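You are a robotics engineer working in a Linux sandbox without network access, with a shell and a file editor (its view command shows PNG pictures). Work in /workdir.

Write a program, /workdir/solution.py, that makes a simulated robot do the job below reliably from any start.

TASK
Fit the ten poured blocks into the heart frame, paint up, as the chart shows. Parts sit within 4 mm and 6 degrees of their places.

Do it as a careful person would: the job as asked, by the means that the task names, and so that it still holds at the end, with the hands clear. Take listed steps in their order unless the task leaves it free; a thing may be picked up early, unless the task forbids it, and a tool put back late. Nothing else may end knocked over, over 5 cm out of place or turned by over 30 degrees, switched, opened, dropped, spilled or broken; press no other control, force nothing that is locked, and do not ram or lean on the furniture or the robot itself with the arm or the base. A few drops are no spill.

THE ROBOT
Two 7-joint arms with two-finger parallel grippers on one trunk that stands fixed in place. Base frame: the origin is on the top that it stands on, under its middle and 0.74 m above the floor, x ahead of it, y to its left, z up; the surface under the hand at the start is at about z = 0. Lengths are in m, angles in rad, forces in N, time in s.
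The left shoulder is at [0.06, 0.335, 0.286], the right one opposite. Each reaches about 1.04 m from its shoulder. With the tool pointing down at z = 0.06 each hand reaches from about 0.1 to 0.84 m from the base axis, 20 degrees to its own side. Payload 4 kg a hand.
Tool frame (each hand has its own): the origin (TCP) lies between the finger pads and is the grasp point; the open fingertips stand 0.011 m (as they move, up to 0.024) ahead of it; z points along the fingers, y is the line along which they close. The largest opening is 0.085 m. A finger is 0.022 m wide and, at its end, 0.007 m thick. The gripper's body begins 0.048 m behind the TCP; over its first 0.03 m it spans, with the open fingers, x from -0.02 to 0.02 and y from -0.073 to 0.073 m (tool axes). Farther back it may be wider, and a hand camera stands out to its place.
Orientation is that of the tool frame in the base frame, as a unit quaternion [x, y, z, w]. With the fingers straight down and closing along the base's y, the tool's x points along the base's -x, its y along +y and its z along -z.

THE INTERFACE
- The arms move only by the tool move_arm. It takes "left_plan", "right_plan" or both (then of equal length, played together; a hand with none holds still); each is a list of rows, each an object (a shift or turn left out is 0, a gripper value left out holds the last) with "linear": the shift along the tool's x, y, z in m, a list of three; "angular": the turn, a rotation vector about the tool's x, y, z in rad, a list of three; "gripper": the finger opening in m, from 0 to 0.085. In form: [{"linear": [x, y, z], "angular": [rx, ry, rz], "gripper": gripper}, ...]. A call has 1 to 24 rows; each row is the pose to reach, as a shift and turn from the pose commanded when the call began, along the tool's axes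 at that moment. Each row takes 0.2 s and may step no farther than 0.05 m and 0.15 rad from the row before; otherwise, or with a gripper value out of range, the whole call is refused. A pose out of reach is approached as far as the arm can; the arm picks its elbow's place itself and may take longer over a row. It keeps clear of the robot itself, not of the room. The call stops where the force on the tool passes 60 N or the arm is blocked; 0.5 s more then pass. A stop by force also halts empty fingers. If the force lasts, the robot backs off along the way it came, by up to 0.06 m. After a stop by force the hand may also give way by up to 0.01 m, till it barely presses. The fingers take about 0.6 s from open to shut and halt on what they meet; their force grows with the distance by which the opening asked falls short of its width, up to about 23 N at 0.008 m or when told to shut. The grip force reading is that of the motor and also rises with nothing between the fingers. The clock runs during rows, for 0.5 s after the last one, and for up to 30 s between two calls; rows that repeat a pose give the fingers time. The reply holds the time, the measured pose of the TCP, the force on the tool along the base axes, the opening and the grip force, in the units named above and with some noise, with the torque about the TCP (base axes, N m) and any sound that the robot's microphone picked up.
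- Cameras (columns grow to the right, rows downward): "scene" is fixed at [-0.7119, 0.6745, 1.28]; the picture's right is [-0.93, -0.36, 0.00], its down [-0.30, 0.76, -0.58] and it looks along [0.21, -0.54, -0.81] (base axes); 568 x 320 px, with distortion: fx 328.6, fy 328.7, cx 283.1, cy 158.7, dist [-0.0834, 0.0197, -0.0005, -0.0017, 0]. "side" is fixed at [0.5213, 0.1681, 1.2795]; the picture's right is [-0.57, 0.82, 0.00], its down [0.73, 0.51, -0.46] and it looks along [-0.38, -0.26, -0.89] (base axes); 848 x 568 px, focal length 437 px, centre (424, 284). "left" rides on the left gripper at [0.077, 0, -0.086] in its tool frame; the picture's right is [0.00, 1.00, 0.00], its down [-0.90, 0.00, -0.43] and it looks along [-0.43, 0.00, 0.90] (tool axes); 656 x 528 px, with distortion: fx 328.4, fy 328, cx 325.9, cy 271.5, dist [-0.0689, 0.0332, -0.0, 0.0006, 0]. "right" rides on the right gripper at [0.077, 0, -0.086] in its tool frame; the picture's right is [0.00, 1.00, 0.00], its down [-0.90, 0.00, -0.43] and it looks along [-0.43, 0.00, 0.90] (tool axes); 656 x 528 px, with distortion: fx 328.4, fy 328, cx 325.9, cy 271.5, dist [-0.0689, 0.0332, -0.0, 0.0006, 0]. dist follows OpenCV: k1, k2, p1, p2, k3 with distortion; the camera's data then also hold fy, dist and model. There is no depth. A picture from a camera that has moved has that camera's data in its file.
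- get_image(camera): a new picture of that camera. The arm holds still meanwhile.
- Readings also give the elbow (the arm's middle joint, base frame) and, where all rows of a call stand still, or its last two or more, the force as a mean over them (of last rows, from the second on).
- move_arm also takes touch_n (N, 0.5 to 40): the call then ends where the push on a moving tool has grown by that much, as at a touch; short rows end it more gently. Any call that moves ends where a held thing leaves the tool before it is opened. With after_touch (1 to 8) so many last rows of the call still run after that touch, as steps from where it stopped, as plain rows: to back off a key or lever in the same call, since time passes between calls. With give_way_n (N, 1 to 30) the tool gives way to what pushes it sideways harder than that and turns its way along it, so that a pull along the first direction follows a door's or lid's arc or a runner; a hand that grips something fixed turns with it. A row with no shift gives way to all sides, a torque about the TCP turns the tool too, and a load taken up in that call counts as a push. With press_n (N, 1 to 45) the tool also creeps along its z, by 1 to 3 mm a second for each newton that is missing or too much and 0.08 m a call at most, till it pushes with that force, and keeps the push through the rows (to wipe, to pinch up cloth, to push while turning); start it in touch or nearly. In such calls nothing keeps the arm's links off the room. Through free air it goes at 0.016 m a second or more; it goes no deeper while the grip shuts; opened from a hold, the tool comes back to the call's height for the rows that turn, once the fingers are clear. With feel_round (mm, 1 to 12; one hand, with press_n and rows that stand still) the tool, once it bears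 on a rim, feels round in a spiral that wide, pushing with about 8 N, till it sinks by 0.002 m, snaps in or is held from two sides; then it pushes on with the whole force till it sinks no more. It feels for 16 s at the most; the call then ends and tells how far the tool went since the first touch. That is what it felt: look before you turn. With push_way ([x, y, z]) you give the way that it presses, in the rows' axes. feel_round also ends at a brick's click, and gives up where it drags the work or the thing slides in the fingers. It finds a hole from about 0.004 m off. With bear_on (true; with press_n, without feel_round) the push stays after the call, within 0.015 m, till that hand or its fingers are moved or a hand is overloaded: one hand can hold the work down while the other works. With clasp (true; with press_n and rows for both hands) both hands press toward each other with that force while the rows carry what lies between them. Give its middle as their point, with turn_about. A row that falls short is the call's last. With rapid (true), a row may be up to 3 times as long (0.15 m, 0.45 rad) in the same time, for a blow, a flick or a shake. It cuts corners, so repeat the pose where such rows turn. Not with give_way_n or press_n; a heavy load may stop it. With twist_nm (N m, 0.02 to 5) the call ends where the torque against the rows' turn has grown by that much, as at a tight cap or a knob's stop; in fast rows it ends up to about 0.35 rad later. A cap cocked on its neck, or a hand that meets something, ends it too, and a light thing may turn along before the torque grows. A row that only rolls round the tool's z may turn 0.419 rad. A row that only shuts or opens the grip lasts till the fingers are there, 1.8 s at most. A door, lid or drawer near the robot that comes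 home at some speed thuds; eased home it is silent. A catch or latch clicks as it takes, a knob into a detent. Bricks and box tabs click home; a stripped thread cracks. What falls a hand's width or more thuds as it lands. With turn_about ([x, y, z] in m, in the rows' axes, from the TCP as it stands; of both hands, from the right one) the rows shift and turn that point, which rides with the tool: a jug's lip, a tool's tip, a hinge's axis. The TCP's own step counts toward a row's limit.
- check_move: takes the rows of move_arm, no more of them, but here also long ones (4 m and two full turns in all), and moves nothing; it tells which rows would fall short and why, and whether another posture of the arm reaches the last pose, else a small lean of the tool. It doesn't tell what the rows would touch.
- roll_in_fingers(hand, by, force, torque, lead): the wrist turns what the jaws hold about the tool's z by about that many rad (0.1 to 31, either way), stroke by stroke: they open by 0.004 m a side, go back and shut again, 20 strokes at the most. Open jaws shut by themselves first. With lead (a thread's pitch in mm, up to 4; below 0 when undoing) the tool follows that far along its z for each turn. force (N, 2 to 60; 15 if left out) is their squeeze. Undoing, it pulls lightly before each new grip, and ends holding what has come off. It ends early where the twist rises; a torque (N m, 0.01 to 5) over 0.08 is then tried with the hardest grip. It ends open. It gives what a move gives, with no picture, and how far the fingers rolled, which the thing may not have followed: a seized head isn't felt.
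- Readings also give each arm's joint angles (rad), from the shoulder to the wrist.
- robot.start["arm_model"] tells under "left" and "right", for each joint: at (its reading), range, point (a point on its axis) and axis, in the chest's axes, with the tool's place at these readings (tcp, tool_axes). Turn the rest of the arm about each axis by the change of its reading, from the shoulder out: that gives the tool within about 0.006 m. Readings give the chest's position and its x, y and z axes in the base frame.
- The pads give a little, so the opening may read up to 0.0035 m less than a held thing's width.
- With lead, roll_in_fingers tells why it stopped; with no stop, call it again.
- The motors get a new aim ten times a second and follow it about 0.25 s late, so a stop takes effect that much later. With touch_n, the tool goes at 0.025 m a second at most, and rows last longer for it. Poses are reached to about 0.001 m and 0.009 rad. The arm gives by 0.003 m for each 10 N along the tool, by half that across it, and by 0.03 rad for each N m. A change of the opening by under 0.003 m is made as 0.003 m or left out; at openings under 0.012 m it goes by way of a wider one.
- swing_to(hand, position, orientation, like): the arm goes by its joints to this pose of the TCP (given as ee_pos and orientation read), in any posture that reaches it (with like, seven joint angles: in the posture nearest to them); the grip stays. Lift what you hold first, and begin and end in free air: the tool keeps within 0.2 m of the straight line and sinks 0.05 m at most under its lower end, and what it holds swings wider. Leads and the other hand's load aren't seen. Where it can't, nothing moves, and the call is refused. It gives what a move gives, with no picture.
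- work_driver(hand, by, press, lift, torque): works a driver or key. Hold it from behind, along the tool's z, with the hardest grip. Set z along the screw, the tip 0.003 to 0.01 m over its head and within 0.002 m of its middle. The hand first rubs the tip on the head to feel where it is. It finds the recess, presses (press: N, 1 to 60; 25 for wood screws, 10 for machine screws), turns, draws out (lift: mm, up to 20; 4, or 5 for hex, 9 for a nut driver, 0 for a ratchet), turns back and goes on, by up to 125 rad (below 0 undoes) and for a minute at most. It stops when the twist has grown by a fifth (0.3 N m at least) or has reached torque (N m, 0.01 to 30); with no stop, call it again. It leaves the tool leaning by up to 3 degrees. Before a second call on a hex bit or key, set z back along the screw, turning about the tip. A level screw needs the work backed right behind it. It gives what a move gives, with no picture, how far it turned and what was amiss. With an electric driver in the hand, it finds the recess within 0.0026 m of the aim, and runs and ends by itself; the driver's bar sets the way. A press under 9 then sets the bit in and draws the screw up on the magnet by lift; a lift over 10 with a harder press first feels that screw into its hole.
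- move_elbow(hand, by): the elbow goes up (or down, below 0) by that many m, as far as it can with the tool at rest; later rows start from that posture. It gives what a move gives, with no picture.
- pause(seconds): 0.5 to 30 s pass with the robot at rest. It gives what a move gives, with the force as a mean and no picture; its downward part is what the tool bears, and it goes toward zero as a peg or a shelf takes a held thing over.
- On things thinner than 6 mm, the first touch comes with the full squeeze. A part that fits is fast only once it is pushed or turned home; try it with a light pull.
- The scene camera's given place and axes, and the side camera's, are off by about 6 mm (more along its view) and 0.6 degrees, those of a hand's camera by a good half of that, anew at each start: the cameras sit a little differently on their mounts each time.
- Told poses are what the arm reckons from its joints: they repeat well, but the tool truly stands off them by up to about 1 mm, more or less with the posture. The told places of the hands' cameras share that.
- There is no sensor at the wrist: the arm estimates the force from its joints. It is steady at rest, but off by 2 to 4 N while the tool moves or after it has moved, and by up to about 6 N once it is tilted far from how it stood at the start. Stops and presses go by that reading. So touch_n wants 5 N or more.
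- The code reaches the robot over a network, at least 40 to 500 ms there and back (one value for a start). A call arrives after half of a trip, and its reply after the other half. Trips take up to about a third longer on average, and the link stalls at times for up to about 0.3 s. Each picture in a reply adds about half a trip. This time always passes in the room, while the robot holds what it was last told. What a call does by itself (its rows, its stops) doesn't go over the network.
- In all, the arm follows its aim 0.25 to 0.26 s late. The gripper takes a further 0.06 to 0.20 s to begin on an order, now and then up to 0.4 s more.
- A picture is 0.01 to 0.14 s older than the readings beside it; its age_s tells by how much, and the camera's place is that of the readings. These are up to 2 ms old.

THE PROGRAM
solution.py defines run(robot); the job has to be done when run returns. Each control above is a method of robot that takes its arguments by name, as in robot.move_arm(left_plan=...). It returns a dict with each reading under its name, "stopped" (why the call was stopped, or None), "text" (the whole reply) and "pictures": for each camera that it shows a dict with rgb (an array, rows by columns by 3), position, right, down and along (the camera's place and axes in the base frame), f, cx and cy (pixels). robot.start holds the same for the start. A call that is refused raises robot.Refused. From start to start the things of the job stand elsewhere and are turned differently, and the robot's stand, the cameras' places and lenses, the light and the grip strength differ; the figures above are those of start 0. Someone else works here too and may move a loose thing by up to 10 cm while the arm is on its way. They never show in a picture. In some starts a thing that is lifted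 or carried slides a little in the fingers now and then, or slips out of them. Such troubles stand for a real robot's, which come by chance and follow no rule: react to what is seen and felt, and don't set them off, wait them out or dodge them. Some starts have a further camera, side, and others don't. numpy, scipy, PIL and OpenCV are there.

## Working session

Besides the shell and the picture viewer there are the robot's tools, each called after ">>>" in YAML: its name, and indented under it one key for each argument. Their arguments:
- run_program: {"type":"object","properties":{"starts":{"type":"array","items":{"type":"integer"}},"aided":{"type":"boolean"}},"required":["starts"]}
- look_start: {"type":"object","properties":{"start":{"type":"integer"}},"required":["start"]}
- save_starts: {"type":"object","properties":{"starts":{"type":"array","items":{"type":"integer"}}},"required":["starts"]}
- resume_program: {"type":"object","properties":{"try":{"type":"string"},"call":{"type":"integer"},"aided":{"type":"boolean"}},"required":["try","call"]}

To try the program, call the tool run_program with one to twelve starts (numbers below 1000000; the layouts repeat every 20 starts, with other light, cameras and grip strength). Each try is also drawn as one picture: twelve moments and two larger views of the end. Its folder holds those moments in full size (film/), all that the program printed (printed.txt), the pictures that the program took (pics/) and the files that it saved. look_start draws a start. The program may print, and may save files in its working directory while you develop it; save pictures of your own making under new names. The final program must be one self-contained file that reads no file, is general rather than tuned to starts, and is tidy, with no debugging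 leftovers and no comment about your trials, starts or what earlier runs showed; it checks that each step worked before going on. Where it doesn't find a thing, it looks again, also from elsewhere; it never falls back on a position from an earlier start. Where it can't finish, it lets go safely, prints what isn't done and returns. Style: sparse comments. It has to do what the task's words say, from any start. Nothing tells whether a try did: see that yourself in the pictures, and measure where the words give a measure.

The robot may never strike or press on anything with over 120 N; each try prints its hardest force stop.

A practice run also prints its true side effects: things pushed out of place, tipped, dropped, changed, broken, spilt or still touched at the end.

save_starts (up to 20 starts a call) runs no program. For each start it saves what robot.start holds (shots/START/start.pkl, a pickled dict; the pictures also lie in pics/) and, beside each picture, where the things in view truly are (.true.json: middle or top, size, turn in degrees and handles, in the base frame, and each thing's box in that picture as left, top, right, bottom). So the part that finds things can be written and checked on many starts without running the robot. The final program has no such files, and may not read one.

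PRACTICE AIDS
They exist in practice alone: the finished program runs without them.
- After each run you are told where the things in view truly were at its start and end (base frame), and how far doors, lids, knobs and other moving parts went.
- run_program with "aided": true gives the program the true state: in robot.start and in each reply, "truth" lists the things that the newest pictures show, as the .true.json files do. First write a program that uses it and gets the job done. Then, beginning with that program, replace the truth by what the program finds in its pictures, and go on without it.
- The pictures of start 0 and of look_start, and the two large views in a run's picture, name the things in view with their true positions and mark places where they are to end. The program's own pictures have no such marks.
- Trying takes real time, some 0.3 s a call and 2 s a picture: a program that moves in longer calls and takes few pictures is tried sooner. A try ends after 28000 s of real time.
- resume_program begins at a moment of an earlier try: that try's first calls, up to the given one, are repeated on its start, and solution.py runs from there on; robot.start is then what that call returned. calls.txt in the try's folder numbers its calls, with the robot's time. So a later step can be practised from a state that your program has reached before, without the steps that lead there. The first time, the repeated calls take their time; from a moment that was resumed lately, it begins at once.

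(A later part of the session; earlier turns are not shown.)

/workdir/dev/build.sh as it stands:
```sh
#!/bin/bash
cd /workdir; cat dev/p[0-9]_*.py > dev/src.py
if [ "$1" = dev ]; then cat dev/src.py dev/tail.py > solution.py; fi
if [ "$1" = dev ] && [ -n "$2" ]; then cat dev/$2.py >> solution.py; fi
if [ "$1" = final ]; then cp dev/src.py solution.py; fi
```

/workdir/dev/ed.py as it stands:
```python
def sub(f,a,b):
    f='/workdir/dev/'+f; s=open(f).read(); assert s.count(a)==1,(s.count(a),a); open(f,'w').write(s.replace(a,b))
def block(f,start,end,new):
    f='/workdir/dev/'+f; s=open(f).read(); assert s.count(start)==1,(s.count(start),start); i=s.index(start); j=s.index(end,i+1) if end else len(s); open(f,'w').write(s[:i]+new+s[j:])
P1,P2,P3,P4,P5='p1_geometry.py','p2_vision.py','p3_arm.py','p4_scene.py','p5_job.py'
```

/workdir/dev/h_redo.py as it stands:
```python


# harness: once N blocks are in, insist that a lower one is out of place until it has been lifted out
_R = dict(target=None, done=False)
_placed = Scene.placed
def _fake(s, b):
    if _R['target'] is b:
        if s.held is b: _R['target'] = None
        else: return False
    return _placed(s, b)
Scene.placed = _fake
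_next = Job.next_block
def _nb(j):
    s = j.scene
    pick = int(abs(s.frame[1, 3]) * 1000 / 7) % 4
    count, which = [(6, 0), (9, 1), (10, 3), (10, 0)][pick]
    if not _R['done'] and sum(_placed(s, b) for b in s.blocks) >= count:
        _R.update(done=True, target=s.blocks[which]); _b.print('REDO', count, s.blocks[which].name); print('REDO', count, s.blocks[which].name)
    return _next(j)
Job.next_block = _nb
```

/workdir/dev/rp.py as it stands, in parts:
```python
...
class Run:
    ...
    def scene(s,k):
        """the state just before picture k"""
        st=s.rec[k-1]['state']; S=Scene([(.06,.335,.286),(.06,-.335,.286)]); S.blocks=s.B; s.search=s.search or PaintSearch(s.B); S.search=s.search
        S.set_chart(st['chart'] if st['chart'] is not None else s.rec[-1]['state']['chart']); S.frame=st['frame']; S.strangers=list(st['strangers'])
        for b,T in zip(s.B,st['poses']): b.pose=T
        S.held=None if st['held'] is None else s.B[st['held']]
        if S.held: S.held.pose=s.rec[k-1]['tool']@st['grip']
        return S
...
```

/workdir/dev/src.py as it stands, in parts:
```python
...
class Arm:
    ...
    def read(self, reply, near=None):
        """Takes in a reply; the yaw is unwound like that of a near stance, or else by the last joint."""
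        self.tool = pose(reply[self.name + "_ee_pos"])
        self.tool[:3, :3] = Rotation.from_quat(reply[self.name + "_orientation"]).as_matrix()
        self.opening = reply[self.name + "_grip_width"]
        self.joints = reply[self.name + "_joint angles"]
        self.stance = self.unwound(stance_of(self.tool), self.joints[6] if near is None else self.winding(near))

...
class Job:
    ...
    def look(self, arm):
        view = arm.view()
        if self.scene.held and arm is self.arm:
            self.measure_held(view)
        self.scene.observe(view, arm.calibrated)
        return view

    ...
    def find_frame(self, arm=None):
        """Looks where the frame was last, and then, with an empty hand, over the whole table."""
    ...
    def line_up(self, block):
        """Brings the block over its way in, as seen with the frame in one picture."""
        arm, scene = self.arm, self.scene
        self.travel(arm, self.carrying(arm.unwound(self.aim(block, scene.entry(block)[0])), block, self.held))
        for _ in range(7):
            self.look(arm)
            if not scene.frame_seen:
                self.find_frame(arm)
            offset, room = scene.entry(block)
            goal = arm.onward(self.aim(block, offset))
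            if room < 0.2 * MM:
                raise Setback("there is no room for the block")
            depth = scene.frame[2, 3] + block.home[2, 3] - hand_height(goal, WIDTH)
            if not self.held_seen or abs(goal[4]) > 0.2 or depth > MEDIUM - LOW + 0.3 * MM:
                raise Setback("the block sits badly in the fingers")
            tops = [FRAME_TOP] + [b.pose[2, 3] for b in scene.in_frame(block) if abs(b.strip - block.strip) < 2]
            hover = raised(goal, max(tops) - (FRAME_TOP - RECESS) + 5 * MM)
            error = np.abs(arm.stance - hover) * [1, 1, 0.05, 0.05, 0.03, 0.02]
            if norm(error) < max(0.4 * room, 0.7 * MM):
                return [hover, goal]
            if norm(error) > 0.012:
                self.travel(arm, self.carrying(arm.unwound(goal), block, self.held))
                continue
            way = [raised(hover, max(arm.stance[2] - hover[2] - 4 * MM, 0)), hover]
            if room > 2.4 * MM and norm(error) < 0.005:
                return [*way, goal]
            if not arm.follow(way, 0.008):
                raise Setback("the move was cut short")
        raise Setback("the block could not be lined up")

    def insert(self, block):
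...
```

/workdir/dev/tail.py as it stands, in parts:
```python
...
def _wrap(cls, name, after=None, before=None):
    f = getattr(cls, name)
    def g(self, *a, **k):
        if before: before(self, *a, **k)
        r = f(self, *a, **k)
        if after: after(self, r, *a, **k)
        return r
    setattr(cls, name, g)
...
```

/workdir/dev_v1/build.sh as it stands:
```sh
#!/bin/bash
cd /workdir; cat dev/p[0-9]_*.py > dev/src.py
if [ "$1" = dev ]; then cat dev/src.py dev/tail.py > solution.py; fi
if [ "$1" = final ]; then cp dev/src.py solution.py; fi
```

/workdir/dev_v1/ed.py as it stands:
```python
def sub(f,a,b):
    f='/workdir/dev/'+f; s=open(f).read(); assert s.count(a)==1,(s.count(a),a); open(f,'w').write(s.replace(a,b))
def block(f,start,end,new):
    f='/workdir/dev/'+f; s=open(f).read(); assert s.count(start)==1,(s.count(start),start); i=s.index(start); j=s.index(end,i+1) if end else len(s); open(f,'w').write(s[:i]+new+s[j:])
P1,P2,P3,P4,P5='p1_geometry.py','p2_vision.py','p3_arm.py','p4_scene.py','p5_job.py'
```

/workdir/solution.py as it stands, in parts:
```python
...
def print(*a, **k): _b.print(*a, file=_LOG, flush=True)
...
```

>>> run_program:
  starts: [303,305,300,306]

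```text
start 303: the program ran to its end; ended at 939 s after 538 calls; force stops 0; side effects: none; picture: runs/024_start303/film.png
truly, at the start (base frame, m): heart frame middle [0.39, -0.202, 0.015], turned -90.0 degrees; low poured block middle [0.488, -0.407, 0.01], turned -12.0 degrees; medium poured block middle [0.217, 0.139, 0.016], turned -47.0 degrees; medium poured block middle [0.332, -0.438, 0.016], turned 71.0 degrees; medium poured block middle [0.203, -0.173, 0.016], turned 75.0 degrees; tall poured block middle [0.191, -0.483, 0.021], turned -52.0 degrees; tall poured block middle [0.393, -0.042, 0.021], turned 89.0 degrees; medium poured block middle [0.172, -0.353, 0.016], turned 13.0 degrees; medium poured block middle [0.144, 0.031, 0.016], turned -6.0 degrees; medium poured block middle [0.308, -0.367, 0.016], turned 167.0 degrees; low poured block middle [0.419, 0.148, 0.01], turned -136.0 degrees; heart chart middle [0.619, -0.125, 0.133], turned -90.0 degrees
truly, at the end (base frame, m): heart frame middle [0.39, -0.201, 0.015], turned -90.0 degrees; low poured block middle [0.416, -0.129, 0.03], turned -90.0 degrees; medium poured block middle [0.361, -0.167, 0.036], turned -90.0 degrees; medium poured block middle [0.216, -0.124, 0.016], turned -87.0 degrees; medium poured block middle [0.438, -0.378, 0.016], turned -91.0 degrees; tall poured block middle [0.191, -0.483, 0.021], turned -52.0 degrees; tall poured block middle [0.393, -0.042, 0.021], turned 89.0 degrees; medium poured block middle [0.172, -0.353, 0.016], turned 13.0 degrees; medium poured block middle [0.144, 0.031, 0.016], turned -6.0 degrees; medium poured block middle [0.446, -0.238, 0.036], turned -90.0 degrees; low poured block middle [0.415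, -0.274, 0.03], turned -90.0 degrees; heart chart middle [0.619, -0.125, 0.133], turned -90.0 degrees
REDO 6 left low block
n its place
left low block: the block is not in its place
left low block: the block is not in its place
left low block: the block is not in its place
Not done: left low block, upper left medium block, middle left medium block, middle right medium block, lower
robot time 939 real 821 cpu 90 pics 176

start 305: the program ran to its end; ended at 1143 s after 686 calls; force stops 0; side effects: none; picture: runs/024_start305/film.png
truly, at the start (base frame, m): heart frame middle [0.343, -0.065, 0.015], turned -88.0 degrees; low poured block middle [0.307, -0.356, 0.01], turned -138.0 degrees; medium poured block middle [0.403, 0.33, 0.016], turned -69.0 degrees; medium poured block middle [0.41, -0.302, 0.016], turned 47.0 degrees; medium poured block middle [0.219, 0.11, 0.016], turned -152.0 degrees; tall poured block middle [0.119, -0.179, 0.021], turned -153.0 degrees; tall poured block middle [0.097, 0.087, 0.021], turned -174.0 degrees; medium poured block middle [0.002, -0.179, 0.016], turned -108.0 degrees; medium poured block middle [0.019, 0.127, 0.016], turned 130.0 degrees; medium poured block middle [0.301, -0.253, 0.016], turned 101.0 degrees; low poured block middle [0.405, 0.198, 0.01], turned 165.0 degrees; heart chart middle [0.578, -0.038, 0.133], turned -89.0 degrees
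truly, at the end (base frame, m): heart frame middle [0.343, -0.065, 0.015], turned -88.0 degrees; low poured block middle [0.366, 0.008, 0.03], turned -88.0 degrees; medium poured block middle [0.313, -0.029, 0.036], turned -88.0 degrees; medium poured block middle [0.363, -0.027, 0.036], turned -88.0 degrees; medium poured block middle [0.401, -0.026, 0.036], turned -88.0 degrees; tall poured block middle [0.119, -0.179, 0.021], turned -153.0 degrees; tall poured block middle [0.363, 0.135, 0.021], turned -87.0 degrees; medium poured block middle [0.315, -0.101, 0.036], turned -87.0 degrees; medium poured block middle [0.364, -0.265, 0.016], turned -87.0 degrees; medium poured block middle [0.162, -0.067, 0.016], turned -87.0 degrees; low poured block middle [0.372, -0.136, 0.03], turned -88.0 degrees; heart chart middle [0.578, -0.038, 0.133], turned -89.0 degrees; steel stopper middle [0.361, -0.606, 0.04], turned -90.0 degrees; yellow collar middle [0.218, -0.61, 0.006], turned -90.0 degrees; purple collar middle [0.283, -0.605, 0.006], turned -90.0 degrees; steel stopper middle [0.361, -0.664, 0.04], turned -90.0 degrees
REDO 9 right low block
s place
right low block: the block is not in its place
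right low block: the block is not in its place
right low block: the block is not in its place
Not done: right low block, upper right medium block, middle right medium block, upper tall block, lower tall b
robot time 1143 real 1039 cpu 101 pics 198

start 300: the program ran to its end; ended at 768 s after 564 calls; force stops 0; side effects: none; picture: runs/024_start300/film.png
truly, at the start (base frame, m): heart frame middle [0.368, -0.21, 0.015], turned -89.0 degrees; low poured block middle [0.455, -0.499, 0.01], turned 166.0 degrees; medium poured block middle [0.221, 0.171, 0.016], turned -110.0 degrees; medium poured block middle [0.374, -0.555, 0.016], turned -150.0 degrees; medium poured block middle [0.367, -0.036, 0.016], turned 33.0 degrees; tall poured block middle [0.22, -0.533, 0.021], turned 31.0 degrees; tall poured block middle [0.253, 0.0, 0.021], turned 22.0 degrees; medium poured block middle [0.198, -0.219, 0.016], turned -139.0 degrees; medium poured block middle [0.46, -0.011, 0.016], turned 109.0 degrees; medium poured block middle [0.3, -0.466, 0.016], turned 18.0 degrees; low poured block middle [0.546, 0.095, 0.01], turned -70.0 degrees; heart chart middle [0.631, -0.199, 0.133], turned -90.0 degrees
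truly, at the end (base frame, m): heart frame middle [0.368, -0.21, 0.015], turned -89.0 degrees; low poured block middle [0.393, -0.138, 0.03], turned -89.0 degrees; medium poured block middle [0.339, -0.174, 0.036], turned -89.0 degrees; medium poured block middle [0.389, -0.173, 0.036], turned -89.0 degrees; medium poured block middle [0.427, -0.172, 0.036], turned -89.0 degrees; tall poured block middle [0.22, -0.533, 0.021], turned 31.0 degrees; tall poured block middle [0.387, -0.011, 0.021], turned -90.0 degrees; medium poured block middle [0.338, -0.246, 0.036], turned -89.0 degrees; medium poured block middle [0.189, -0.21, 0.016], turned -89.0 degrees; medium poured block middle [0.188, -0.111, 0.016], turned -90.0 degrees; low poured block middle [0.394, -0.282, 0.03], turned -90.0 degrees; heart chart middle [0.631, -0.199, 0.133], turned -90.0 degrees
REDO 9 right low block
s place
right low block: the block is not in its place
right low block: the block is not in its place
right low block: the block is not in its place
Not done: right low block, upper right medium block, middle right medium block, upper tall block, lower tall b
robot time 768 real 742 cpu 77 pics 187

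start 306: the program ran to its end; ended at 1123 s after 688 calls; force stops 0; side effects: none; picture: runs/024_start306/film.png
truly, at the start (base frame, m): heart frame middle [0.402, -0.107, 0.015], turned -92.0 degrees; low poured block middle [0.507, -0.391, 0.01], turned 177.0 degrees; medium poured block middle [0.223, 0.148, 0.016], turned -149.0 degrees; medium poured block middle [0.376, -0.451, 0.016], turned -6.0 degrees; medium poured block middle [0.377, 0.228, 0.016], turned 42.0 degrees; tall poured block middle [0.257, -0.378, 0.021], turned 46.0 degrees; tall poured block middle [0.12, 0.009, 0.021], turned 13.0 degrees; medium poured block middle [0.139, -0.18, 0.016], turned 138.0 degrees; medium poured block middle [0.476, 0.254, 0.016], turned 146.0 degrees; medium poured block middle [0.331, -0.279, 0.016], turned 16.0 degrees; low poured block middle [0.427, 0.085, 0.01], turned -40.0 degrees; heart chart middle [0.629, -0.043, 0.133], turned -91.0 degrees
truly, at the end (base frame, m): heart frame middle [0.402, -0.107, 0.015], turned -92.0 degrees; low poured block middle [0.43, -0.035, 0.03], turned -92.0 degrees; medium poured block middle [0.373, -0.071, 0.036], turned -94.0 degrees; medium poured block middle [0.215, -0.08, 0.016], turned -93.0 degrees; medium poured block middle [0.388, -0.281, 0.016], turned -138.0 degrees; tall poured block middle [0.367, -0.107, 0.041], turned -93.0 degrees; tall poured block middle [0.439, 0.092, 0.021], turned -91.0 degrees; medium poured block middle [0.372, -0.143, 0.036], turned -92.0 degrees; medium poured block middle [0.417, -0.145, 0.036], turned -92.0 degrees; medium poured block middle [0.457, -0.145, 0.036], turned -92.0 degrees; low poured block middle [0.425, -0.18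, 0.03], turned -92.0 degrees; heart chart middle [0.629, -0.043, 0.133], turned -91.0 degrees; yellow collar middle [0.268, -0.66, 0.006], turned -90.0 degrees; steel stopper middle [0.411, -0.656, 0.04], turned -90.0 degrees; purple collar middle [0.333, -0.655, 0.006], turned -90.0 degrees; red collar middle [0.278, -0.725, 0.006], turned -90.0 degrees
REDO 10 left low block
k sits badly in the fingers
left low block: the block is not in its place
left low block: the block is not in its place
left low block: the block is not in its place
Not done: left low block, upper left medium block, middle left medium block, upper tall block
robot time 1123 real 1018 cpu 112 pics 222
```

```bash
cd /workdir && for s in 303 305 300 306; do echo $s; grep -h "^[a-z].*block: " runs/024_start$s/log.txt | sort | uniq -c; done; n=$(grep -n "sits badly" runs/024_start306/log.txt | head -1 | cut -d: -f1); sed -n "$((n-9)),$((n))p" runs/024_start306/log.txt | cut -c1-170; grep -h "held False" runs/019_start*/log.txt runs/02[34]_*/log.txt | cut -c1-60 | head -20
python3 - <<'EOF'
p='/workdir/dev/h_redo.py'; s=open(p).read()
s=s.replace("""    if _R['target'] is b:
        if s.held is b: _R['target'] = None
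        else: return False
""","""    if _R['target'] is b: return False
""")+"""_wrap(Job, 'pick', lambda j, r, b, g: _R.update(target=None) if b is _R['target'] else None)
"""
open(p,'w').write(s)
EOF
```

```text
303
     15 left low block: the block is not in its place
305
     14 right low block: the block is not in its place
300
     13 right low block: the block is not in its place
      1 right low block: the block is not where it was
306
     11 left low block: the block is not in its place
      1 left low block: the block sits badly in the fingers
      1 left low block: the lift was cut short
      1 lower tall block: the block could not be lined up
  c600 grip 0.0 -> 35.2
  pic194 frame True (402.2 -106.9 29.1 -1.599) fit 0.67/0.28 missing [] measured [0, 6, 8] strangers [] low  5:0.90/0.47
  c602 t998 l -> (434.0 -35.7 112.7 | 3.112 0.000 0.01) err [-0.8   0.5   0.42  0.    0.    0.  ] F [1.0, -0.2, 0.3] w35.2 q3567 0.4 -0.3 1.0 -0.5 e0.60 
  held True [0.0, 0.0, 0.0] [-0.15 -0.92 -0.21 -1.05  9.96  6.02]
  entry [ 0.75 -0.25] room 1.45 now [-0.68 -0.21  0.03 -1.    0.    4.12]
  c603 t1000 l -> (433.9 -37.3 112.8 | 3.107 0.001 0.00) err [ 0.1  -1.02 -0.11  4.13  2.98  3.94] F [0.5, 0.0, 0.7] w35.2 q3567 0.4 -0.3 1.0 -0.5 e0.60 
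  held True [0.94, 0.94, 0.94] [-0.61 -2.04  3.42 34.79  7.63 14.67]
  pic195 frame True (402.4 -107.0 29.6 -1.598) fit 0.88/0.52 missing [] measured [1, 5, 6, 7, 8] strangers [] low 
  entry [ 0.75 -0.25] room 1.45 now [ 1.44 -1.27 61.45 38.7   6.11 11.76]
left low block: the block sits badly in the fingers
  held False [0.37, 0.28, 0.0] [ 0.01 -0.68  0.85 -5.95 -1.8
  held False [0.99, 0.84, 0.68] [ 0.01  0.42  0.84 -2.4  -2.
  held False [0.0, 0.0, 0.0] [   0.     11.57    2.69 -850. 
  held False [0.0, 0.0, 1.0] [-0.23  1.23 -0.01  2.07  3.19 
  held False [0.98, 0.31, 0.35] [-0.06 -0.21  1.14  1.62  0.
  held False [0.7, 0.99, 0.81] [ 0.25 -0.3  -0.24  0.78  1.4
  held False [1.0, 1.0, 0.54] [-0.37 -0.28  0.76  0.77 -5.4 
  held False [0.99, 0.36, 0.48] [ 0.06 -0.41  0.33  0.5  -0.
  held False [0.99, 0.36, 0.2] [  0.1   -0.73   0.99 -11.41 
  held False [0.98, 0.37, 0.32] [ 0.32  0.1  -0.74  1.14  1.
  held False [0.0, 0.0, 0.0] [  -0.     11.65    6.81 -850. 
  held False [0.0, 0.98, 0.99] [-0.27 -0.07 -0.3  -2.4  -7.9
  held False [1.0, 0.71, 0.44] [ 0.05 -0.09  0.68 -5.98  0.1
  held False [0.0, 0.22, 0.0] [-0.16 -0.5   0.35 -3.82  0.89
  held False [0.0, 0.0, 0.0] [   0.      3.65    0.04 -850. 
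```

```bash
cd /workdir && n=$(grep -n "could not be lined" runs/024_start306/log.txt | head -1 | cut -d: -f1); sed -n "$((n-29)),$((n))p" runs/024_start306/log.txt | cut -c1-128 | grep -v "^  held"; dev/build.sh dev h_redo
```

```text
  c247 t452 r -> (368.0 -105.1 134.1 | -3.184 0.007 0.00) err [-0.4   0.6  -0.3   6.36 -1.06  3.89] F [1.1, -0.9, 0.1] w35.2 q35
  pic79 frame False (401.9 -106.9 29.4 -1.619) fit 0.87/0.33 missing [] measured [] strangers [] low 
  c250 t455 r -> (401.9 -106.9 190.0 | -3.238 0.000 0.00) err [ 0.46 -0.35 -0.2  -1.92 -0.2  -3.99] F [0.3, 1.4, -2.3] w35.2 q35
  pic80 frame True (401.7 -106.6 29.1 -1.616) fit 0.95/0.47 missing [] measured [1, 2, 3, 5, 6, 8] strangers [] low 
  entry [ 0.   -0.25] room 0.92 now [  0.81  34.33 113.96  -7.55   6.89 -58.76]
  c252 t457 r -> (367.7 -104.8 133.8 | -3.181 0.008 0.00) err [-0.45 -0.16 -0.63 -2.75 -3.69  3.91] F [2.0, 0.0, 1.3] w35.2 q356
  pic81 frame False (401.7 -106.6 29.1 -1.616) fit 0.88/0.33 missing [] measured [] strangers [] low 
  c255 t460 r -> (401.7 -106.6 190.0 | -3.241 0.000 0.00) err [ 0.63 -0.01  1.2   5.4   5.99 -0.28] F [-0.4, 0.0, -1.9] w35.2 q3
  pic82 frame True (401.6 -106.8 29.1 -1.617) fit 0.96/0.48 missing [] measured [1, 2, 3, 5, 6, 8] strangers [] low 
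  entry [ 0.   -0.25] room 0.92 now [  0.    34.36 115.34  -1.86   4.02 -54.03]
  c257 t463 r -> (367.7 -105.0 133.9 | -3.182 0.008 0.00) err [-0.76  0.47 -1.17 -8.02 -2.14  1.85] F [0.1, 1.0, 1.1] w35.2 q356
  pic83 frame False (401.6 -106.8 29.1 -1.617) fit 0.85/0.33 missing [] measured [] strangers [] low 
  c260 t465 r -> (401.6 -106.8 190.0 | -3.249 0.000 0.00) err [ 0.53  0.06  1.2   3.02  3.79 -4.2 ] F [0.2, 0.8, -0.6] w35.2 q35
  pic84 frame True (401.7 -106.7 29.2 -1.617) fit 0.97/0.49 missing [] measured [1, 2, 3, 5, 6, 7, 8] strangers [] low 
  entry [ 0.   -0.25] room 0.92 now [  0.05  34.05 115.23  -4.68   8.67 -64.72]
  c262 t468 r -> (367.8 -105.0 134.0 | -3.181 0.009 0.00) err [-0.18 -0.62 -0.1  -0.75 -4.54  1.92] F [0.7, -1.0, 0.2] w35.2 q35
  pic85 frame False (401.7 -106.7 29.2 -1.617) fit 0.87/0.33 missing [] measured [] strangers [] low 
  c265 t471 r -> (401.7 -106.7 190.0 | -3.236 0.000 0.00) err [-0.69  0.15 -0.3   4.72  5.9  -2.27] F [1.3, 1.4, -1.8] w35.2 q35
  pic86 frame True (401.8 -106.6 29.0 -1.616) fit 0.94/0.49 missing [] measured [1, 2, 3, 5, 6, 8] strangers [] low 
  entry [ 0.   -0.25] room 0.88 now [  0.23  32.9  113.98  -2.91   7.28 -51.93]
  c267 t474 r -> (367.9 -104.8 133.8 | -3.180 0.009 0.00) err [ 0.44 -0.29  0.14  0.06 -4.8   1.92] F [1.4, 1.1, 0.4] w35.2 q356
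lower tall block: the block could not be lined up
```

```bash
cd /workdir && for d in runs/019_start2* runs/02[34]_*; do echo -n "$(grep -A1 ' 190.0 | ' $d/log.txt | grep -c '^  held') "; done; echo; python3 - <<'EOF'
import sys; sys.path.insert(0,'dev')
from ed import *
sub(P5,'''        for _ in range(7):
            self.look(arm)
            if not scene.frame_seen:
                self.find_frame(arm)
''','''        searched = False
        for _ in range(7):
            self.look(arm)
            if not (scene.frame_seen or searched):
                self.find_frame(arm)
                searched = True
''')
EOF
dev/build.sh dev h_redo
```

```text
0 0 0 0 0 0 0 0 0 0 1 0 0 0 5 
```

>>> run_program:
  starts: [323,325,320,326]

```text
start 323: the program ran to its end; ended at 746 s after 408 calls; force stops 0; side effects: none; picture: runs/025_start323/film.png
truly, at the start (base frame, m): heart frame middle [0.39, -0.202, 0.015], turned -90.0 degrees; low poured block middle [0.488, -0.407, 0.01], turned -12.0 degrees; medium poured block middle [0.217, 0.139, 0.016], turned -47.0 degrees; medium poured block middle [0.332, -0.438, 0.016], turned 71.0 degrees; medium poured block middle [0.203, -0.173, 0.016], turned 75.0 degrees; tall poured block middle [0.191, -0.483, 0.021], turned -52.0 degrees; tall poured block middle [0.393, -0.042, 0.021], turned 89.0 degrees; medium poured block middle [0.172, -0.353, 0.016], turned 13.0 degrees; medium poured block middle [0.144, 0.031, 0.016], turned -6.0 degrees; medium poured block middle [0.308, -0.367, 0.016], turned 167.0 degrees; low poured block middle [0.419, 0.148, 0.01], turned -136.0 degrees; heart chart middle [0.619, -0.125, 0.133], turned -90.0 degrees
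truly, at the end (base frame, m): heart frame middle [0.39, -0.201, 0.015], turned -90.0 degrees; low poured block middle [0.416, -0.129, 0.03], turned -90.0 degrees; medium poured block middle [0.361, -0.166, 0.036], turned -90.0 degrees; medium poured block middle [0.412, -0.165, 0.036], turned -90.0 degrees; medium poured block middle [0.45, -0.165, 0.036], turned -90.0 degrees; tall poured block middle [0.356, -0.202, 0.041], turned -90.0 degrees; tall poured block middle [0.428, -0.201, 0.041], turned -90.0 degrees; medium poured block middle [0.36, -0.238, 0.036], turned -90.0 degrees; medium poured block middle [0.406, -0.239, 0.036], turned -90.0 degrees; medium poured block middle [0.446, -0.239, 0.036], turned -90.0 degrees; low poured block middle [0.415, -0.274, 0.03], turned -90.0 degrees; heart chart middle [0.619, -0.125, 0.133], turned -90.0 degrees
REDO 6 left low block
upper left medium block: the lift was cut short
lower left medium block: the lift was cut short
REDO 6 left low block
lower left medium block: the move was cut short
All ten blocks are in their places.
robot time 745 real 635 cpu 49 pics 125

start 325: the program ran to its end; ended at 778 s after 416 calls; force stops 0; side effects: none; picture: runs/025_start325/film.png
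truly, at the start (base frame, m): heart frame middle [0.343, -0.065, 0.015], turned -88.0 degrees; low poured block middle [0.307, -0.356, 0.01], turned -138.0 degrees; medium poured block middle [0.403, 0.33, 0.016], turned -69.0 degrees; medium poured block middle [0.41, -0.302, 0.016], turned 47.0 degrees; medium poured block middle [0.219, 0.11, 0.016], turned -152.0 degrees; tall poured block middle [0.119, -0.179, 0.021], turned -153.0 degrees; tall poured block middle [0.097, 0.087, 0.021], turned -174.0 degrees; medium poured block middle [0.002, -0.179, 0.016], turned -108.0 degrees; medium poured block middle [0.019, 0.127, 0.016], turned 130.0 degrees; medium poured block middle [0.301, -0.253, 0.016], turned 101.0 degrees; low poured block middle [0.405, 0.198, 0.01], turned 165.0 degrees; heart chart middle [0.578, -0.038, 0.133], turned -89.0 degrees
truly, at the end (base frame, m): heart frame middle [0.343, -0.065, 0.015], turned -88.0 degrees; low poured block middle [0.365, 0.009, 0.03], turned -87.0 degrees; medium poured block middle [0.312, -0.03, 0.036], turned -87.0 degrees; medium poured block middle [0.363, -0.027, 0.036], turned -88.0 degrees; medium poured block middle [0.401, -0.026, 0.036], turned -88.0 degrees; tall poured block middle [0.309, -0.067, 0.041], turned -88.0 degrees; tall poured block middle [0.381, -0.064, 0.041], turned -87.0 degrees; medium poured block middle [0.314, -0.103, 0.036], turned -88.0 degrees; medium poured block middle [0.36, -0.101, 0.036], turned -88.0 degrees; medium poured block middle [0.401, -0.1, 0.036], turned -87.0 degrees; low poured block middle [0.372, -0.136, 0.03], turned -88.0 degrees; heart chart middle [0.578, -0.038, 0.133], turned -89.0 degrees
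REDO 9 right low block
REDO 9 right low block
All ten blocks are in their places.
robot time 778 real 665 cpu 52 pics 125

start 320: the program ran to its end; ended at 695 s after 409 calls; force stops 0; side effects: none; picture: runs/025_start320/film.png
truly, at the start (base frame, m): heart frame middle [0.368, -0.21, 0.015], turned -89.0 degrees; low poured block middle [0.455, -0.499, 0.01], turned 166.0 degrees; medium poured block middle [0.221, 0.171, 0.016], turned -110.0 degrees; medium poured block middle [0.374, -0.555, 0.016], turned -150.0 degrees; medium poured block middle [0.367, -0.036, 0.016], turned 33.0 degrees; tall poured block middle [0.22, -0.533, 0.021], turned 31.0 degrees; tall poured block middle [0.253, 0.0, 0.021], turned 22.0 degrees; medium poured block middle [0.198, -0.219, 0.016], turned -139.0 degrees; medium poured block middle [0.46, -0.011, 0.016], turned 109.0 degrees; medium poured block middle [0.3, -0.466, 0.016], turned 18.0 degrees; low poured block middle [0.546, 0.095, 0.01], turned -70.0 degrees; heart chart middle [0.631, -0.199, 0.133], turned -90.0 degrees
truly, at the end (base frame, m): heart frame middle [0.368, -0.21, 0.015], turned -89.0 degrees; low poured block middle [0.392, -0.137, 0.03], turned -89.0 degrees; medium poured block middle [0.339, -0.174, 0.036], turned -89.0 degrees; medium poured block middle [0.389, -0.173, 0.036], turned -90.0 degrees; medium poured block middle [0.427, -0.173, 0.036], turned -90.0 degrees; tall poured block middle [0.334, -0.211, 0.041], turned -89.0 degrees; tall poured block middle [0.406, -0.21, 0.041], turned -89.0 degrees; medium poured block middle [0.337, -0.247, 0.036], turned -89.0 degrees; medium poured block middle [0.383, -0.246, 0.036], turned -89.0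 degrees; medium poured block middle [0.424, -0.246, 0.036], turned -89.0 degrees; low poured block middle [0.393, -0.282, 0.03], turned -89.0 degrees; heart chart middle [0.631, -0.199, 0.133], turned -90.0 degrees
REDO 9 right low block
middle right medium block: the block has been moved
REDO 9 right low block
right low block: there is no room for the block
All ten blocks are in their places.
robot time 695 real 619 cpu 54 pics 131

start 326: the program ran to its end; ended at 869 s after 473 calls; force stops 0; side effects: none; picture: runs/025_start326/film.png
truly, at the start (base frame, m): heart frame middle [0.402, -0.107, 0.015], turned -92.0 degrees; low poured block middle [0.507, -0.391, 0.01], turned 177.0 degrees; medium poured block middle [0.223, 0.148, 0.016], turned -149.0 degrees; medium poured block middle [0.376, -0.451, 0.016], turned -6.0 degrees; medium poured block middle [0.377, 0.228, 0.016], turned 42.0 degrees; tall poured block middle [0.257, -0.378, 0.021], turned 46.0 degrees; tall poured block middle [0.12, 0.009, 0.021], turned 13.0 degrees; medium poured block middle [0.139, -0.18, 0.016], turned 138.0 degrees; medium poured block middle [0.476, 0.254, 0.016], turned 146.0 degrees; medium poured block middle [0.331, -0.279, 0.016], turned 16.0 degrees; low poured block middle [0.427, 0.084, 0.01], turned -40.0 degrees; heart chart middle [0.629, -0.043, 0.133], turned -91.0 degrees
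truly, at the end (base frame, m): heart frame middle [0.402, -0.107, 0.015], turned -92.0 degrees; low poured block middle [0.43, -0.035, 0.03], turned -92.0 degrees; medium poured block middle [0.374, -0.071, 0.036], turned -92.0 degrees; medium poured block middle [0.425, -0.071, 0.036], turned -92.0 degrees; medium poured block middle [0.463, -0.072, 0.036], turned -92.0 degrees; tall poured block middle [0.367, -0.106, 0.041], turned -92.0 degrees; tall poured block middle [0.439, -0.108, 0.041], turned -92.0 degrees; medium poured block middle [0.371, -0.143, 0.036], turned -92.0 degrees; medium poured block middle [0.416, -0.144, 0.036], turned -91.0 degrees; medium poured block middle [0.457, -0.146, 0.036], turned -92.0 degrees; low poured block middle [0.424, -0.18, 0.03], turned -92.0 degrees; heart chart middle [0.629, -0.043, 0.133], turned -91.0 degrees
REDO 10 left low block
middle left medium block: the fingers did not close on the block's faces
REDO 10 left low block
left low block: the move was cut short
All ten blocks are in their places.
robot time 868 real 765 cpu 82 pics 150
```

```bash
cd /workdir && dev/build.sh final && cmp dev/src.py solution.py && awk 'length>120' solution.py | wc -l && grep -c "watchdog\|_wrap\|log.txt" solution.py; python3 -c "import solution; print('ok')"; rm -rf dev_v4 && mkdir dev_v4 && cp dev/p*.py solution.py dev_v4/; md5sum solution.py
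```

```text
0
0
ok
361b32d2f9a8bc6d172318942e58c1a2  solution.py
```

>>> run_program:
  starts: [470,471,472,473,474,475,476,477,478,479]

```text
start 470: the program ran to its end; ended at 462 s after 273 calls; force stops 0; side effects: none; picture: runs/026_start470/film.png
truly, at the start (base frame, m): heart frame middle [0.387, -0.201, 0.015], turned -87.0 degrees; low poured block middle [0.397, -0.378, 0.01], turned -105.0 degrees; medium poured block middle [0.216, 0.053, 0.016], turned 127.0 degrees; medium poured block middle [0.47, -0.464, 0.016], turned -83.0 degrees; medium poured block middle [0.368, 0.039, 0.016], turned -174.0 degrees; tall poured block middle [0.145, -0.504, 0.021], turned 24.0 degrees; tall poured block middle [0.19, -0.239, 0.021], turned -11.0 degrees; medium poured block middle [0.317, -0.504, 0.016], turned 46.0 degrees; medium poured block middle [0.231, -0.059, 0.016], turned 164.0 degrees; medium poured block middle [0.276, -0.409, 0.016], turned 47.0 degrees; low poured block middle [0.444, 0.012, 0.01], turned -177.0 degrees; heart chart middle [0.63, -0.209, 0.133], turned -91.0 degrees
truly, at the end (base frame, m): heart frame middle [0.387, -0.201, 0.015], turned -87.0 degrees; low poured block middle [0.409, -0.127, 0.03], turned -87.0 degrees; medium poured block middle [0.357, -0.166, 0.036], turned -87.0 degrees; medium poured block middle [0.407, -0.163, 0.036], turned -87.0 degrees; medium poured block middle [0.444, -0.161, 0.036], turned -87.0 degrees; tall poured block middle [0.354, -0.202, 0.041], turned -87.0 degrees; tall poured block middle [0.425, -0.199, 0.041], turned -87.0 degrees; medium poured block middle [0.359, -0.239, 0.036], turned -87.0 degrees; medium poured block middle [0.406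, -0.237, 0.036], turned -87.0 degrees; medium poured block middle [0.446, -0.235, 0.036], turned -87.0 degrees; low poured block middle [0.417, -0.272, 0.03], turned -87.0 degrees; heart chart middle [0.63, -0.209, 0.133], turned -91.0 degrees
upper left medium block: the lift was cut short
lower tall block: the move was cut short
All ten blocks are in their places.

start 471: the program ran to its end; ended at 472 s after 256 calls; force stops 0; side effects: none; picture: runs/026_start471/film.png
truly, at the start (base frame, m): heart frame middle [0.384, -0.079, 0.015], turned -90.0 degrees; low poured block middle [0.466, -0.308, 0.01], turned -28.0 degrees; medium poured block middle [0.153, 0.136, 0.016], turned 4.0 degrees; medium poured block middle [0.153, -0.283, 0.016], turned -158.0 degrees; medium poured block middle [0.367, 0.089, 0.016], turned 68.0 degrees; tall poured block middle [0.351, -0.307, 0.021], turned 73.0 degrees; tall poured block middle [0.197, -0.121, 0.021], turned -174.0 degrees; medium poured block middle [0.241, -0.389, 0.016], turned -9.0 degrees; medium poured block middle [0.196, -0.034, 0.016], turned 64.0 degrees; medium poured block middle [0.254, -0.27, 0.016], turned 56.0 degrees; low poured block middle [0.426, 0.202, 0.01], turned -19.0 degrees; heart chart middle [0.633, -0.092, 0.133], turned -90.0 degrees
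truly, at the end (base frame, m): heart frame middle [0.384, -0.079, 0.015], turned -90.0 degrees; low poured block middle [0.409, -0.006, 0.03], turned -90.0 degrees; medium poured block middle [0.355, -0.042, 0.036], turned -90.0 degrees; medium poured block middle [0.405, -0.041, 0.036], turned -91.0 degrees; medium poured block middle [0.443, -0.041, 0.036], turned -90.0 degrees; tall poured block middle [0.35, -0.079, 0.041], turned -89.0 degrees; tall poured block middle [0.422, -0.079, 0.041], turned -89.0 degrees; medium poured block middle [0.355, -0.116, 0.036], turned -89.0 degrees; medium poured block middle [0.401, -0.116, 0.036], turned -89.0 degrees; medium poured block middle [0.441, -0.115, 0.036], turned -89.0 degrees; low poured block middle [0.41, -0.151, 0.03], turned -89.0 degrees; heart chart middle [0.633, -0.092, 0.133], turned -90.0 degrees
All ten blocks are in their places.

start 472: the program ran to its end; ended at 508 s after 258 calls; force stops 0; side effects: none; picture: runs/026_start472/film.png
truly, at the start (base frame, m): heart frame middle [0.374, -0.228, 0.015], turned -93.0 degrees; low poured block middle [0.572, -0.508, 0.01], turned 31.0 degrees; medium poured block middle [0.403, 0.177, 0.016], turned 119.0 degrees; medium poured block middle [0.224, -0.453, 0.016], turned -139.0 degrees; medium poured block middle [0.168, -0.038, 0.016], turned -118.0 degrees; tall poured block middle [0.424, -0.418, 0.021], turned 76.0 degrees; tall poured block middle [0.188, -0.169, 0.021], turned 8.0 degrees; medium poured block middle [0.21, -0.357, 0.016], turned 23.0 degrees; medium poured block middle [0.45, 0.065, 0.016], turned -164.0 degrees; medium poured block middle [0.293, -0.413, 0.016], turned -173.0 degrees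; low poured block middle [0.327, -0.062, 0.01], turned 85.0 degrees; heart chart middle [0.631, -0.211, 0.133], turned -89.0 degrees
truly, at the end (base frame, m): heart frame middle [0.374, -0.228, 0.015], turned -93.0 degrees; low poured block middle [0.403, -0.157, 0.03], turned -93.0 degrees; medium poured block middle [0.347, -0.189, 0.036], turned -93.0 degrees; medium poured block middle [0.398, -0.192, 0.036], turned -93.0 degrees; medium poured block middle [0.436, -0.194, 0.036], turned -93.0 degrees; tall poured block middle [0.34, -0.226, 0.041], turned -93.0 degrees; tall poured block middle [0.411, -0.231, 0.041], turned -93.0 degrees; medium poured block middle [0.343, -0.263, 0.036], turned -93.0 degrees; medium poured block middle [0.389, -0.266, 0.036], turned -93.0 degrees; medium poured block middle [0.428, -0.268, 0.036], turned -94.0 degrees; low poured block middle [0.395, -0.302, 0.03], turned -93.0 degrees; heart chart middle [0.631, -0.211, 0.133], turned -89.0 degrees
left low block: the move was cut short
lower tall block: the block is not where it was
All ten blocks are in their places.

start 473: the program ran to its end; ended at 432 s after 257 calls; force stops 0; side effects: none; picture: runs/026_start473/film.png
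truly, at the start (base frame, m): heart frame middle [0.383, -0.136, 0.015], turned 5.0 degrees; low poured block middle [0.552, -0.423, 0.01], turned -86.0 degrees; medium poured block middle [0.215, 0.184, 0.016], turned -40.0 degrees; medium poured block middle [0.283, -0.376, 0.016], turned 92.0 degrees; medium poured block middle [0.304, 0.084, 0.016], turned 86.0 degrees; tall poured block middle [0.184, -0.362, 0.021], turned 32.0 degrees; tall poured block middle [0.204, -0.117, 0.021], turned -179.0 degrees; medium poured block middle [0.103, -0.133, 0.016], turned -41.0 degrees; medium poured block middle [0.551, 0.145, 0.016], turned -82.0 degrees; medium poured block middle [0.297, -0.295, 0.016], turned -138.0 degrees; low poured block middle [0.462, 0.094, 0.01], turned -15.0 degrees; heart chart middle [0.627, -0.113, 0.133], turned -91.0 degrees
truly, at the end (base frame, m): heart frame middle [0.382, -0.136, 0.015], turned 5.0 degrees; low poured block middle [0.308, -0.117, 0.03], turned 5.0 degrees; medium poured block middle [0.348, -0.168, 0.036], turned 5.0 degrees; medium poured block middle [0.343, -0.117, 0.036], turned 5.0 degrees; medium poured block middle [0.34, -0.08, 0.036], turned 5.0 degrees; tall poured block middle [0.386, -0.17, 0.041], turned 5.0 degrees; tall poured block middle [0.379, -0.098, 0.041], turned 5.0 degrees; medium poured block middle [0.422, -0.161, 0.036], turned 5.0 degrees; medium poured block middle [0.418, -0.116, 0.036], turned 6.0 degrees; medium poured block middle [0.414, -0.076, 0.036], turned 5.0 degrees; low poured block middle [0.452, -0.104, 0.03], turned 6.0 degrees; heart chart middle [0.627, -0.113, 0.133], turned -91.0 degrees
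All ten blocks are in their places.

start 474: the program ran to its end; ended at 562 s after 487 calls; force stops 0; side effects: none; picture: runs/026_start474/film.png
truly, at the start (base frame, m): heart frame middle [0.268, -0.148, 0.015], turned -88.0 degrees; low poured block middle [0.346, -0.492, 0.01], turned 76.0 degrees; medium poured block middle [0.153, 0.148, 0.016], turned -153.0 degrees; medium poured block middle [0.493, -0.406, 0.016], turned 155.0 degrees; medium poured block middle [0.189, 0.008, 0.016], turned -78.0 degrees; tall poured block middle [0.282, -0.388, 0.021], turned 122.0 degrees; tall poured block middle [0.283, 0.078, 0.021], turned -99.0 degrees; medium poured block middle [0.029, -0.2, 0.016], turned -76.0 degrees; medium poured block middle [0.384, 0.234, 0.016], turned -33.0 degrees; medium poured block middle [0.392, -0.414, 0.016], turned -90.0 degrees; low poured block middle [0.435, 0.14, 0.01], turned 77.0 degrees; heart chart middle [0.511, -0.133, 0.133], turned -90.0 degrees
truly, at the end (base frame, m): heart frame middle [0.268, -0.148, 0.015], turned -88.0 degrees; low poured block middle [0.291, -0.074, 0.03], turned -88.0 degrees; medium poured block middle [0.238, -0.112, 0.036], turned -87.0 degrees; medium poured block middle [0.289, -0.11, 0.036], turned -88.0 degrees; medium poured block middle [0.326, -0.108, 0.036], turned -88.0 degrees; tall poured block middle [0.234, -0.149, 0.041], turned -88.0 degrees; tall poured block middle [0.306, -0.147, 0.041], turned -87.0 degrees; medium poured block middle [0.238, -0.185, 0.036], turned -88.0 degrees; medium poured block middle [0.287, -0.184, 0.036], turned -88.0 degrees; medium poured block middle [0.326, -0.183, 0.036], turned -88.0 degrees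; low poured block middle [0.297, -0.219, 0.03], turned -88.0 degrees; heart chart middle [0.511, -0.133, 0.133], turned -90.0 degrees
middle left medium block: the lift was cut short
lower right medium block: the move was cut short
All ten blocks are in their places.

start 475: the program ran to its end; ended at 356 s after 222 calls; force stops 0; side effects: none; picture: runs/026_start475/film.png
truly, at the start (base frame, m): heart frame middle [0.368, -0.1, 0.015], turned -90.0 degrees; low poured block middle [0.174, -0.247, 0.01], turned -164.0 degrees; medium poured block middle [0.176, 0.156, 0.016], turned -137.0 degrees; medium poured block middle [0.259, -0.35, 0.016], turned -11.0 degrees; medium poured block middle [0.247, 0.07, 0.016], turned -101.0 degrees; tall poured block middle [0.18, -0.125, 0.021], turned 28.0 degrees; tall poured block middle [0.424, 0.201, 0.021], turned 102.0 degrees; medium poured block middle [0.334, -0.256, 0.016], turned -67.0 degrees; medium poured block middle [0.163, 0.063, 0.016], turned -5.0 degrees; medium poured block middle [0.454, -0.303, 0.016], turned -150.0 degrees; low poured block middle [0.437, 0.095, 0.01], turned -142.0 degrees; heart chart middle [0.612, -0.106, 0.133], turned -88.0 degrees
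truly, at the end (base frame, m): heart frame middle [0.368, -0.1, 0.015], turned -90.0 degrees; low poured block middle [0.394, -0.028, 0.03], turned -90.0 degrees; medium poured block middle [0.339, -0.064, 0.036], turned -90.0 degrees; medium poured block middle [0.39, -0.064, 0.036], turned -90.0 degrees; medium poured block middle [0.427, -0.063, 0.036], turned -90.0 degrees; tall poured block middle [0.333, -0.1, 0.041], turned -90.0 degrees; tall poured block middle [0.405, -0.1, 0.041], turned -90.0 degrees; medium poured block middle [0.339, -0.137, 0.036], turned -90.0 degrees; medium poured block middle [0.385, -0.137, 0.036], turned -90.0 degrees; medium poured block middle [0.424, -0.137, 0.036], turned -90.0 degrees; low poured block middle [0.394, -0.173, 0.03], turned -90.0 degrees; heart chart middle [0.612, -0.106, 0.133], turned -88.0 degrees; yellow collar middle [0.268, -0.66, 0.006], turned -90.0 degrees; steel stopper middle [0.411, -0.656, 0.04], turned -90.0 degrees; purple collar middle [0.333, -0.655, 0.006], turned -90.0 degrees; red collar middle [0.278, -0.725, 0.006], turned -90.0 degrees
All ten blocks are in their places.

start 476: the program ran to its end; ended at 430 s after 237 calls; force stops 0; side effects: none; picture: runs/026_start476/film.png
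truly, at the start (base frame, m): heart frame middle [0.354, -0.175, 0.015], turned -83.0 degrees; low poured block middle [0.379, -0.51, 0.01], turned -65.0 degrees; medium poured block middle [0.234, 0.167, 0.016], turned -108.0 degrees; medium poured block middle [0.222, -0.516, 0.016], turned 112.0 degrees; medium poured block middle [0.298, 0.001, 0.016], turned 79.0 degrees; tall poured block middle [0.197, -0.367, 0.021], turned 140.0 degrees; tall poured block middle [0.112, 0.038, 0.021], turned -141.0 degrees; medium poured block middle [0.175, -0.137, 0.016], turned -137.0 degrees; medium poured block middle [0.358, 0.138, 0.016], turned -126.0 degrees; medium poured block middle [0.297, -0.423, 0.016], turned -101.0 degrees; low poured block middle [0.502, 0.137, 0.01], turned -97.0 degrees; heart chart middle [0.582, -0.15, 0.133], turned -90.0 degrees
truly, at the end (base frame, m): heart frame middle [0.354, -0.175, 0.015], turned -83.0 degrees; low poured block middle [0.371, -0.1, 0.03], turned -83.0 degrees; medium poured block middle [0.322, -0.142, 0.036], turned -83.0 degrees; medium poured block middle [0.372, -0.136, 0.036], turned -83.0 degrees; medium poured block middle [0.409, -0.132, 0.036], turned -83.0 degrees; tall poured block middle [0.32, -0.179, 0.041], turned -83.0 degrees; tall poured block middle [0.392, -0.171, 0.041], turned -83.0 degrees; medium poured block middle [0.329, -0.216, 0.036], turned -83.0 degrees; medium poured block middle [0.375, -0.21, 0.036], turned -83.0 degrees; medium poured block middle [0.415, -0.205, 0.036], turned -84.0 degrees; low poured block middle [0.388, -0.244, 0.03], turned -83.0 degrees; heart chart middle [0.582, -0.15, 0.133], turned -90.0 degrees
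right low block: the lift was cut short
All ten blocks are in their places.

start 477: the program ran to its end; ended at 369 s after 243 calls; force stops 0; side effects: none; picture: runs/026_start477/film.png
truly, at the start (base frame, m): heart frame middle [0.308, -0.201, 0.015], turned 4.0 degrees; low poured block middle [0.472, -0.462, 0.01], turned 13.0 degrees; medium poured block middle [0.34, 0.108, 0.016], turned -151.0 degrees; medium poured block middle [0.302, -0.374, 0.016], turned 71.0 degrees; medium poured block middle [0.472, -0.032, 0.016], turned 60.0 degrees; tall poured block middle [0.363, -0.52, 0.021], turned 88.0 degrees; tall poured block middle [0.257, 0.044, 0.021], turned 9.0 degrees; medium poured block middle [0.254, -0.599, 0.016], turned -56.0 degrees; medium poured block middle [0.195, 0.192, 0.016], turned -52.0 degrees; medium poured block middle [0.197, -0.434, 0.016], turned 74.0 degrees; low poured block middle [0.566, 0.087, 0.01], turned -49.0 degrees; heart chart middle [0.623, -0.236, 0.133], turned -91.0 degrees
truly, at the end (base frame, m): heart frame middle [0.308, -0.201, 0.015], turned 4.0 degrees; low poured block middle [0.235, -0.18, 0.03], turned 4.0 degrees; medium poured block middle [0.274, -0.232, 0.036], turned 3.0 degrees; medium poured block middle [0.27, -0.181, 0.036], turned 4.0 degrees; medium poured block middle [0.268, -0.144, 0.036], turned 4.0 degrees; tall poured block middle [0.311, -0.235, 0.041], turned 4.0 degrees; tall poured block middle [0.306, -0.163, 0.041], turned 4.0 degrees; medium poured block middle [0.347, -0.229, 0.036], turned 4.0 degrees; medium poured block middle [0.344, -0.182, 0.036], turned 4.0 degrees; medium poured block middle [0.342, -0.142, 0.036], turned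 4.0 degrees; low poured block middle [0.379, -0.171, 0.03], turned 4.0 degrees; heart chart middle [0.623, -0.236, 0.133], turned -91.0 degrees
upper tall block: the lift was cut short
All ten blocks are in their places.

start 478: the program ran to its end; ended at 499 s after 283 calls; force stops 0; side effects: none; picture: runs/026_start478/film.png
truly, at the start (base frame, m): heart frame middle [0.405, -0.011, 0.015], turned 85.0 degrees; low poured block middle [0.483, -0.26, 0.01], turned 174.0 degrees; medium poured block middle [0.179, -0.029, 0.016], turned -49.0 degrees; medium poured block middle [0.37, -0.418, 0.016], turned -159.0 degrees; medium poured block middle [0.314, 0.144, 0.016], turned 94.0 degrees; tall poured block middle [0.194, -0.354, 0.021], turned -94.0 degrees; tall poured block middle [0.221, 0.099, 0.021], turned 24.0 degrees; medium poured block middle [0.175, -0.18, 0.016], turned -137.0 degrees; medium poured block middle [0.393, 0.308, 0.016], turned 180.0 degrees; medium poured block middle [0.378, -0.205, 0.016], turned 166.0 degrees; low poured block middle [0.279, 0.225, 0.01], turned -62.0 degrees; heart chart middle [0.632, 0.0, 0.133], turned -90.0 degrees
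truly, at the end (base frame, m): heart frame middle [0.405, -0.011, 0.015], turned 85.0 degrees; low poured block middle [0.373, -0.081, 0.03], turned 85.0 degrees; medium poured block middle [0.43, -0.05, 0.036], turned 85.0 degrees; medium poured block middle [0.38, -0.046, 0.036], turned 84.0 degrees; medium poured block middle [0.343, -0.042, 0.036], turned 85.0 degrees; tall poured block middle [0.439, -0.014, 0.041], turned 85.0 degrees; tall poured block middle [0.367, -0.007, 0.041], turned 85.0 degrees; medium poured block middle [0.438, 0.023, 0.036], turned 85.0 degrees; medium poured block middle [0.391, 0.028, 0.036], turned 86.0 degrees; medium poured block middle [0.352, 0.031, 0.036], turned 85.0 degrees; low poured block middle [0.386, 0.064, 0.03], turned 85.0 degrees; heart chart middle [0.632, 0.0, 0.133], turned -90.0 degrees; yellow collar middle [0.268, -0.56, 0.006], turned -90.0 degrees; red collar middle [0.278, -0.625, 0.006], turned -90.0 degrees; steel stopper middle [0.411, -0.556, 0.04], turned -90.0 degrees; purple collar middle [0.333, -0.555, 0.006], turned -90.0 degrees
lower right medium block: the move was cut short
upper tall block: the lift was cut short
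All ten blocks are in their places.

start 479: the program ran to its end; ended at 417 s after 257 calls; force stops 0; side effects: none; picture: runs/026_start479/film.png
truly, at the start (base frame, m): heart frame middle [0.321, -0.121, 0.015], turned -168.0 degrees; low poured block middle [0.516, -0.398, 0.01], turned 162.0 degrees; medium poured block middle [0.148, 0.103, 0.016], turned -146.0 degrees; medium poured block middle [0.174, -0.367, 0.016], turned 101.0 degrees; medium poured block middle [0.462, 0.267, 0.016], turned 41.0 degrees; tall poured block middle [0.36, -0.309, 0.021], turned -150.0 degrees; tall poured block middle [0.264, 0.084, 0.021], turned -19.0 degrees; medium poured block middle [0.259, -0.388, 0.016], turned 72.0 degrees; medium poured block middle [0.308, 0.242, 0.016], turned 29.0 degrees; medium poured block middle [0.181, -0.287, 0.016], turned -57.0 degrees; low poured block middle [0.411, 0.107, 0.01], turned -162.0 degrees; heart chart middle [0.582, -0.1, 0.133], turned -90.0 degrees
truly, at the end (base frame, m): heart frame middle [0.321, -0.121, 0.015], turned -168.0 degrees; low poured block middle [0.398, -0.131, 0.03], turned -168.0 degrees; medium poured block middle [0.352, -0.085, 0.036], turned -169.0 degrees; medium poured block middle [0.362, -0.135, 0.036], turned -168.0 degrees; medium poured block middle [0.37, -0.172, 0.036], turned -168.0 degrees; tall poured block middle [0.314, -0.088, 0.041], turned -168.0 degrees; tall poured block middle [0.33, -0.158, 0.041], turned -168.0 degrees; medium poured block middle [0.279, -0.099, 0.036], turned -168.0 degrees; medium poured block middle [0.288, -0.145, 0.036], turned -168.0 degrees; medium poured block middle [0.297, -0.184, 0.036], turned -169.0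 degrees; low poured block middle [0.256, -0.161, 0.03], turned -168.0 degrees; heart chart middle [0.582, -0.1, 0.133], turned -90.0 degrees
All ten blocks are in their places.
```

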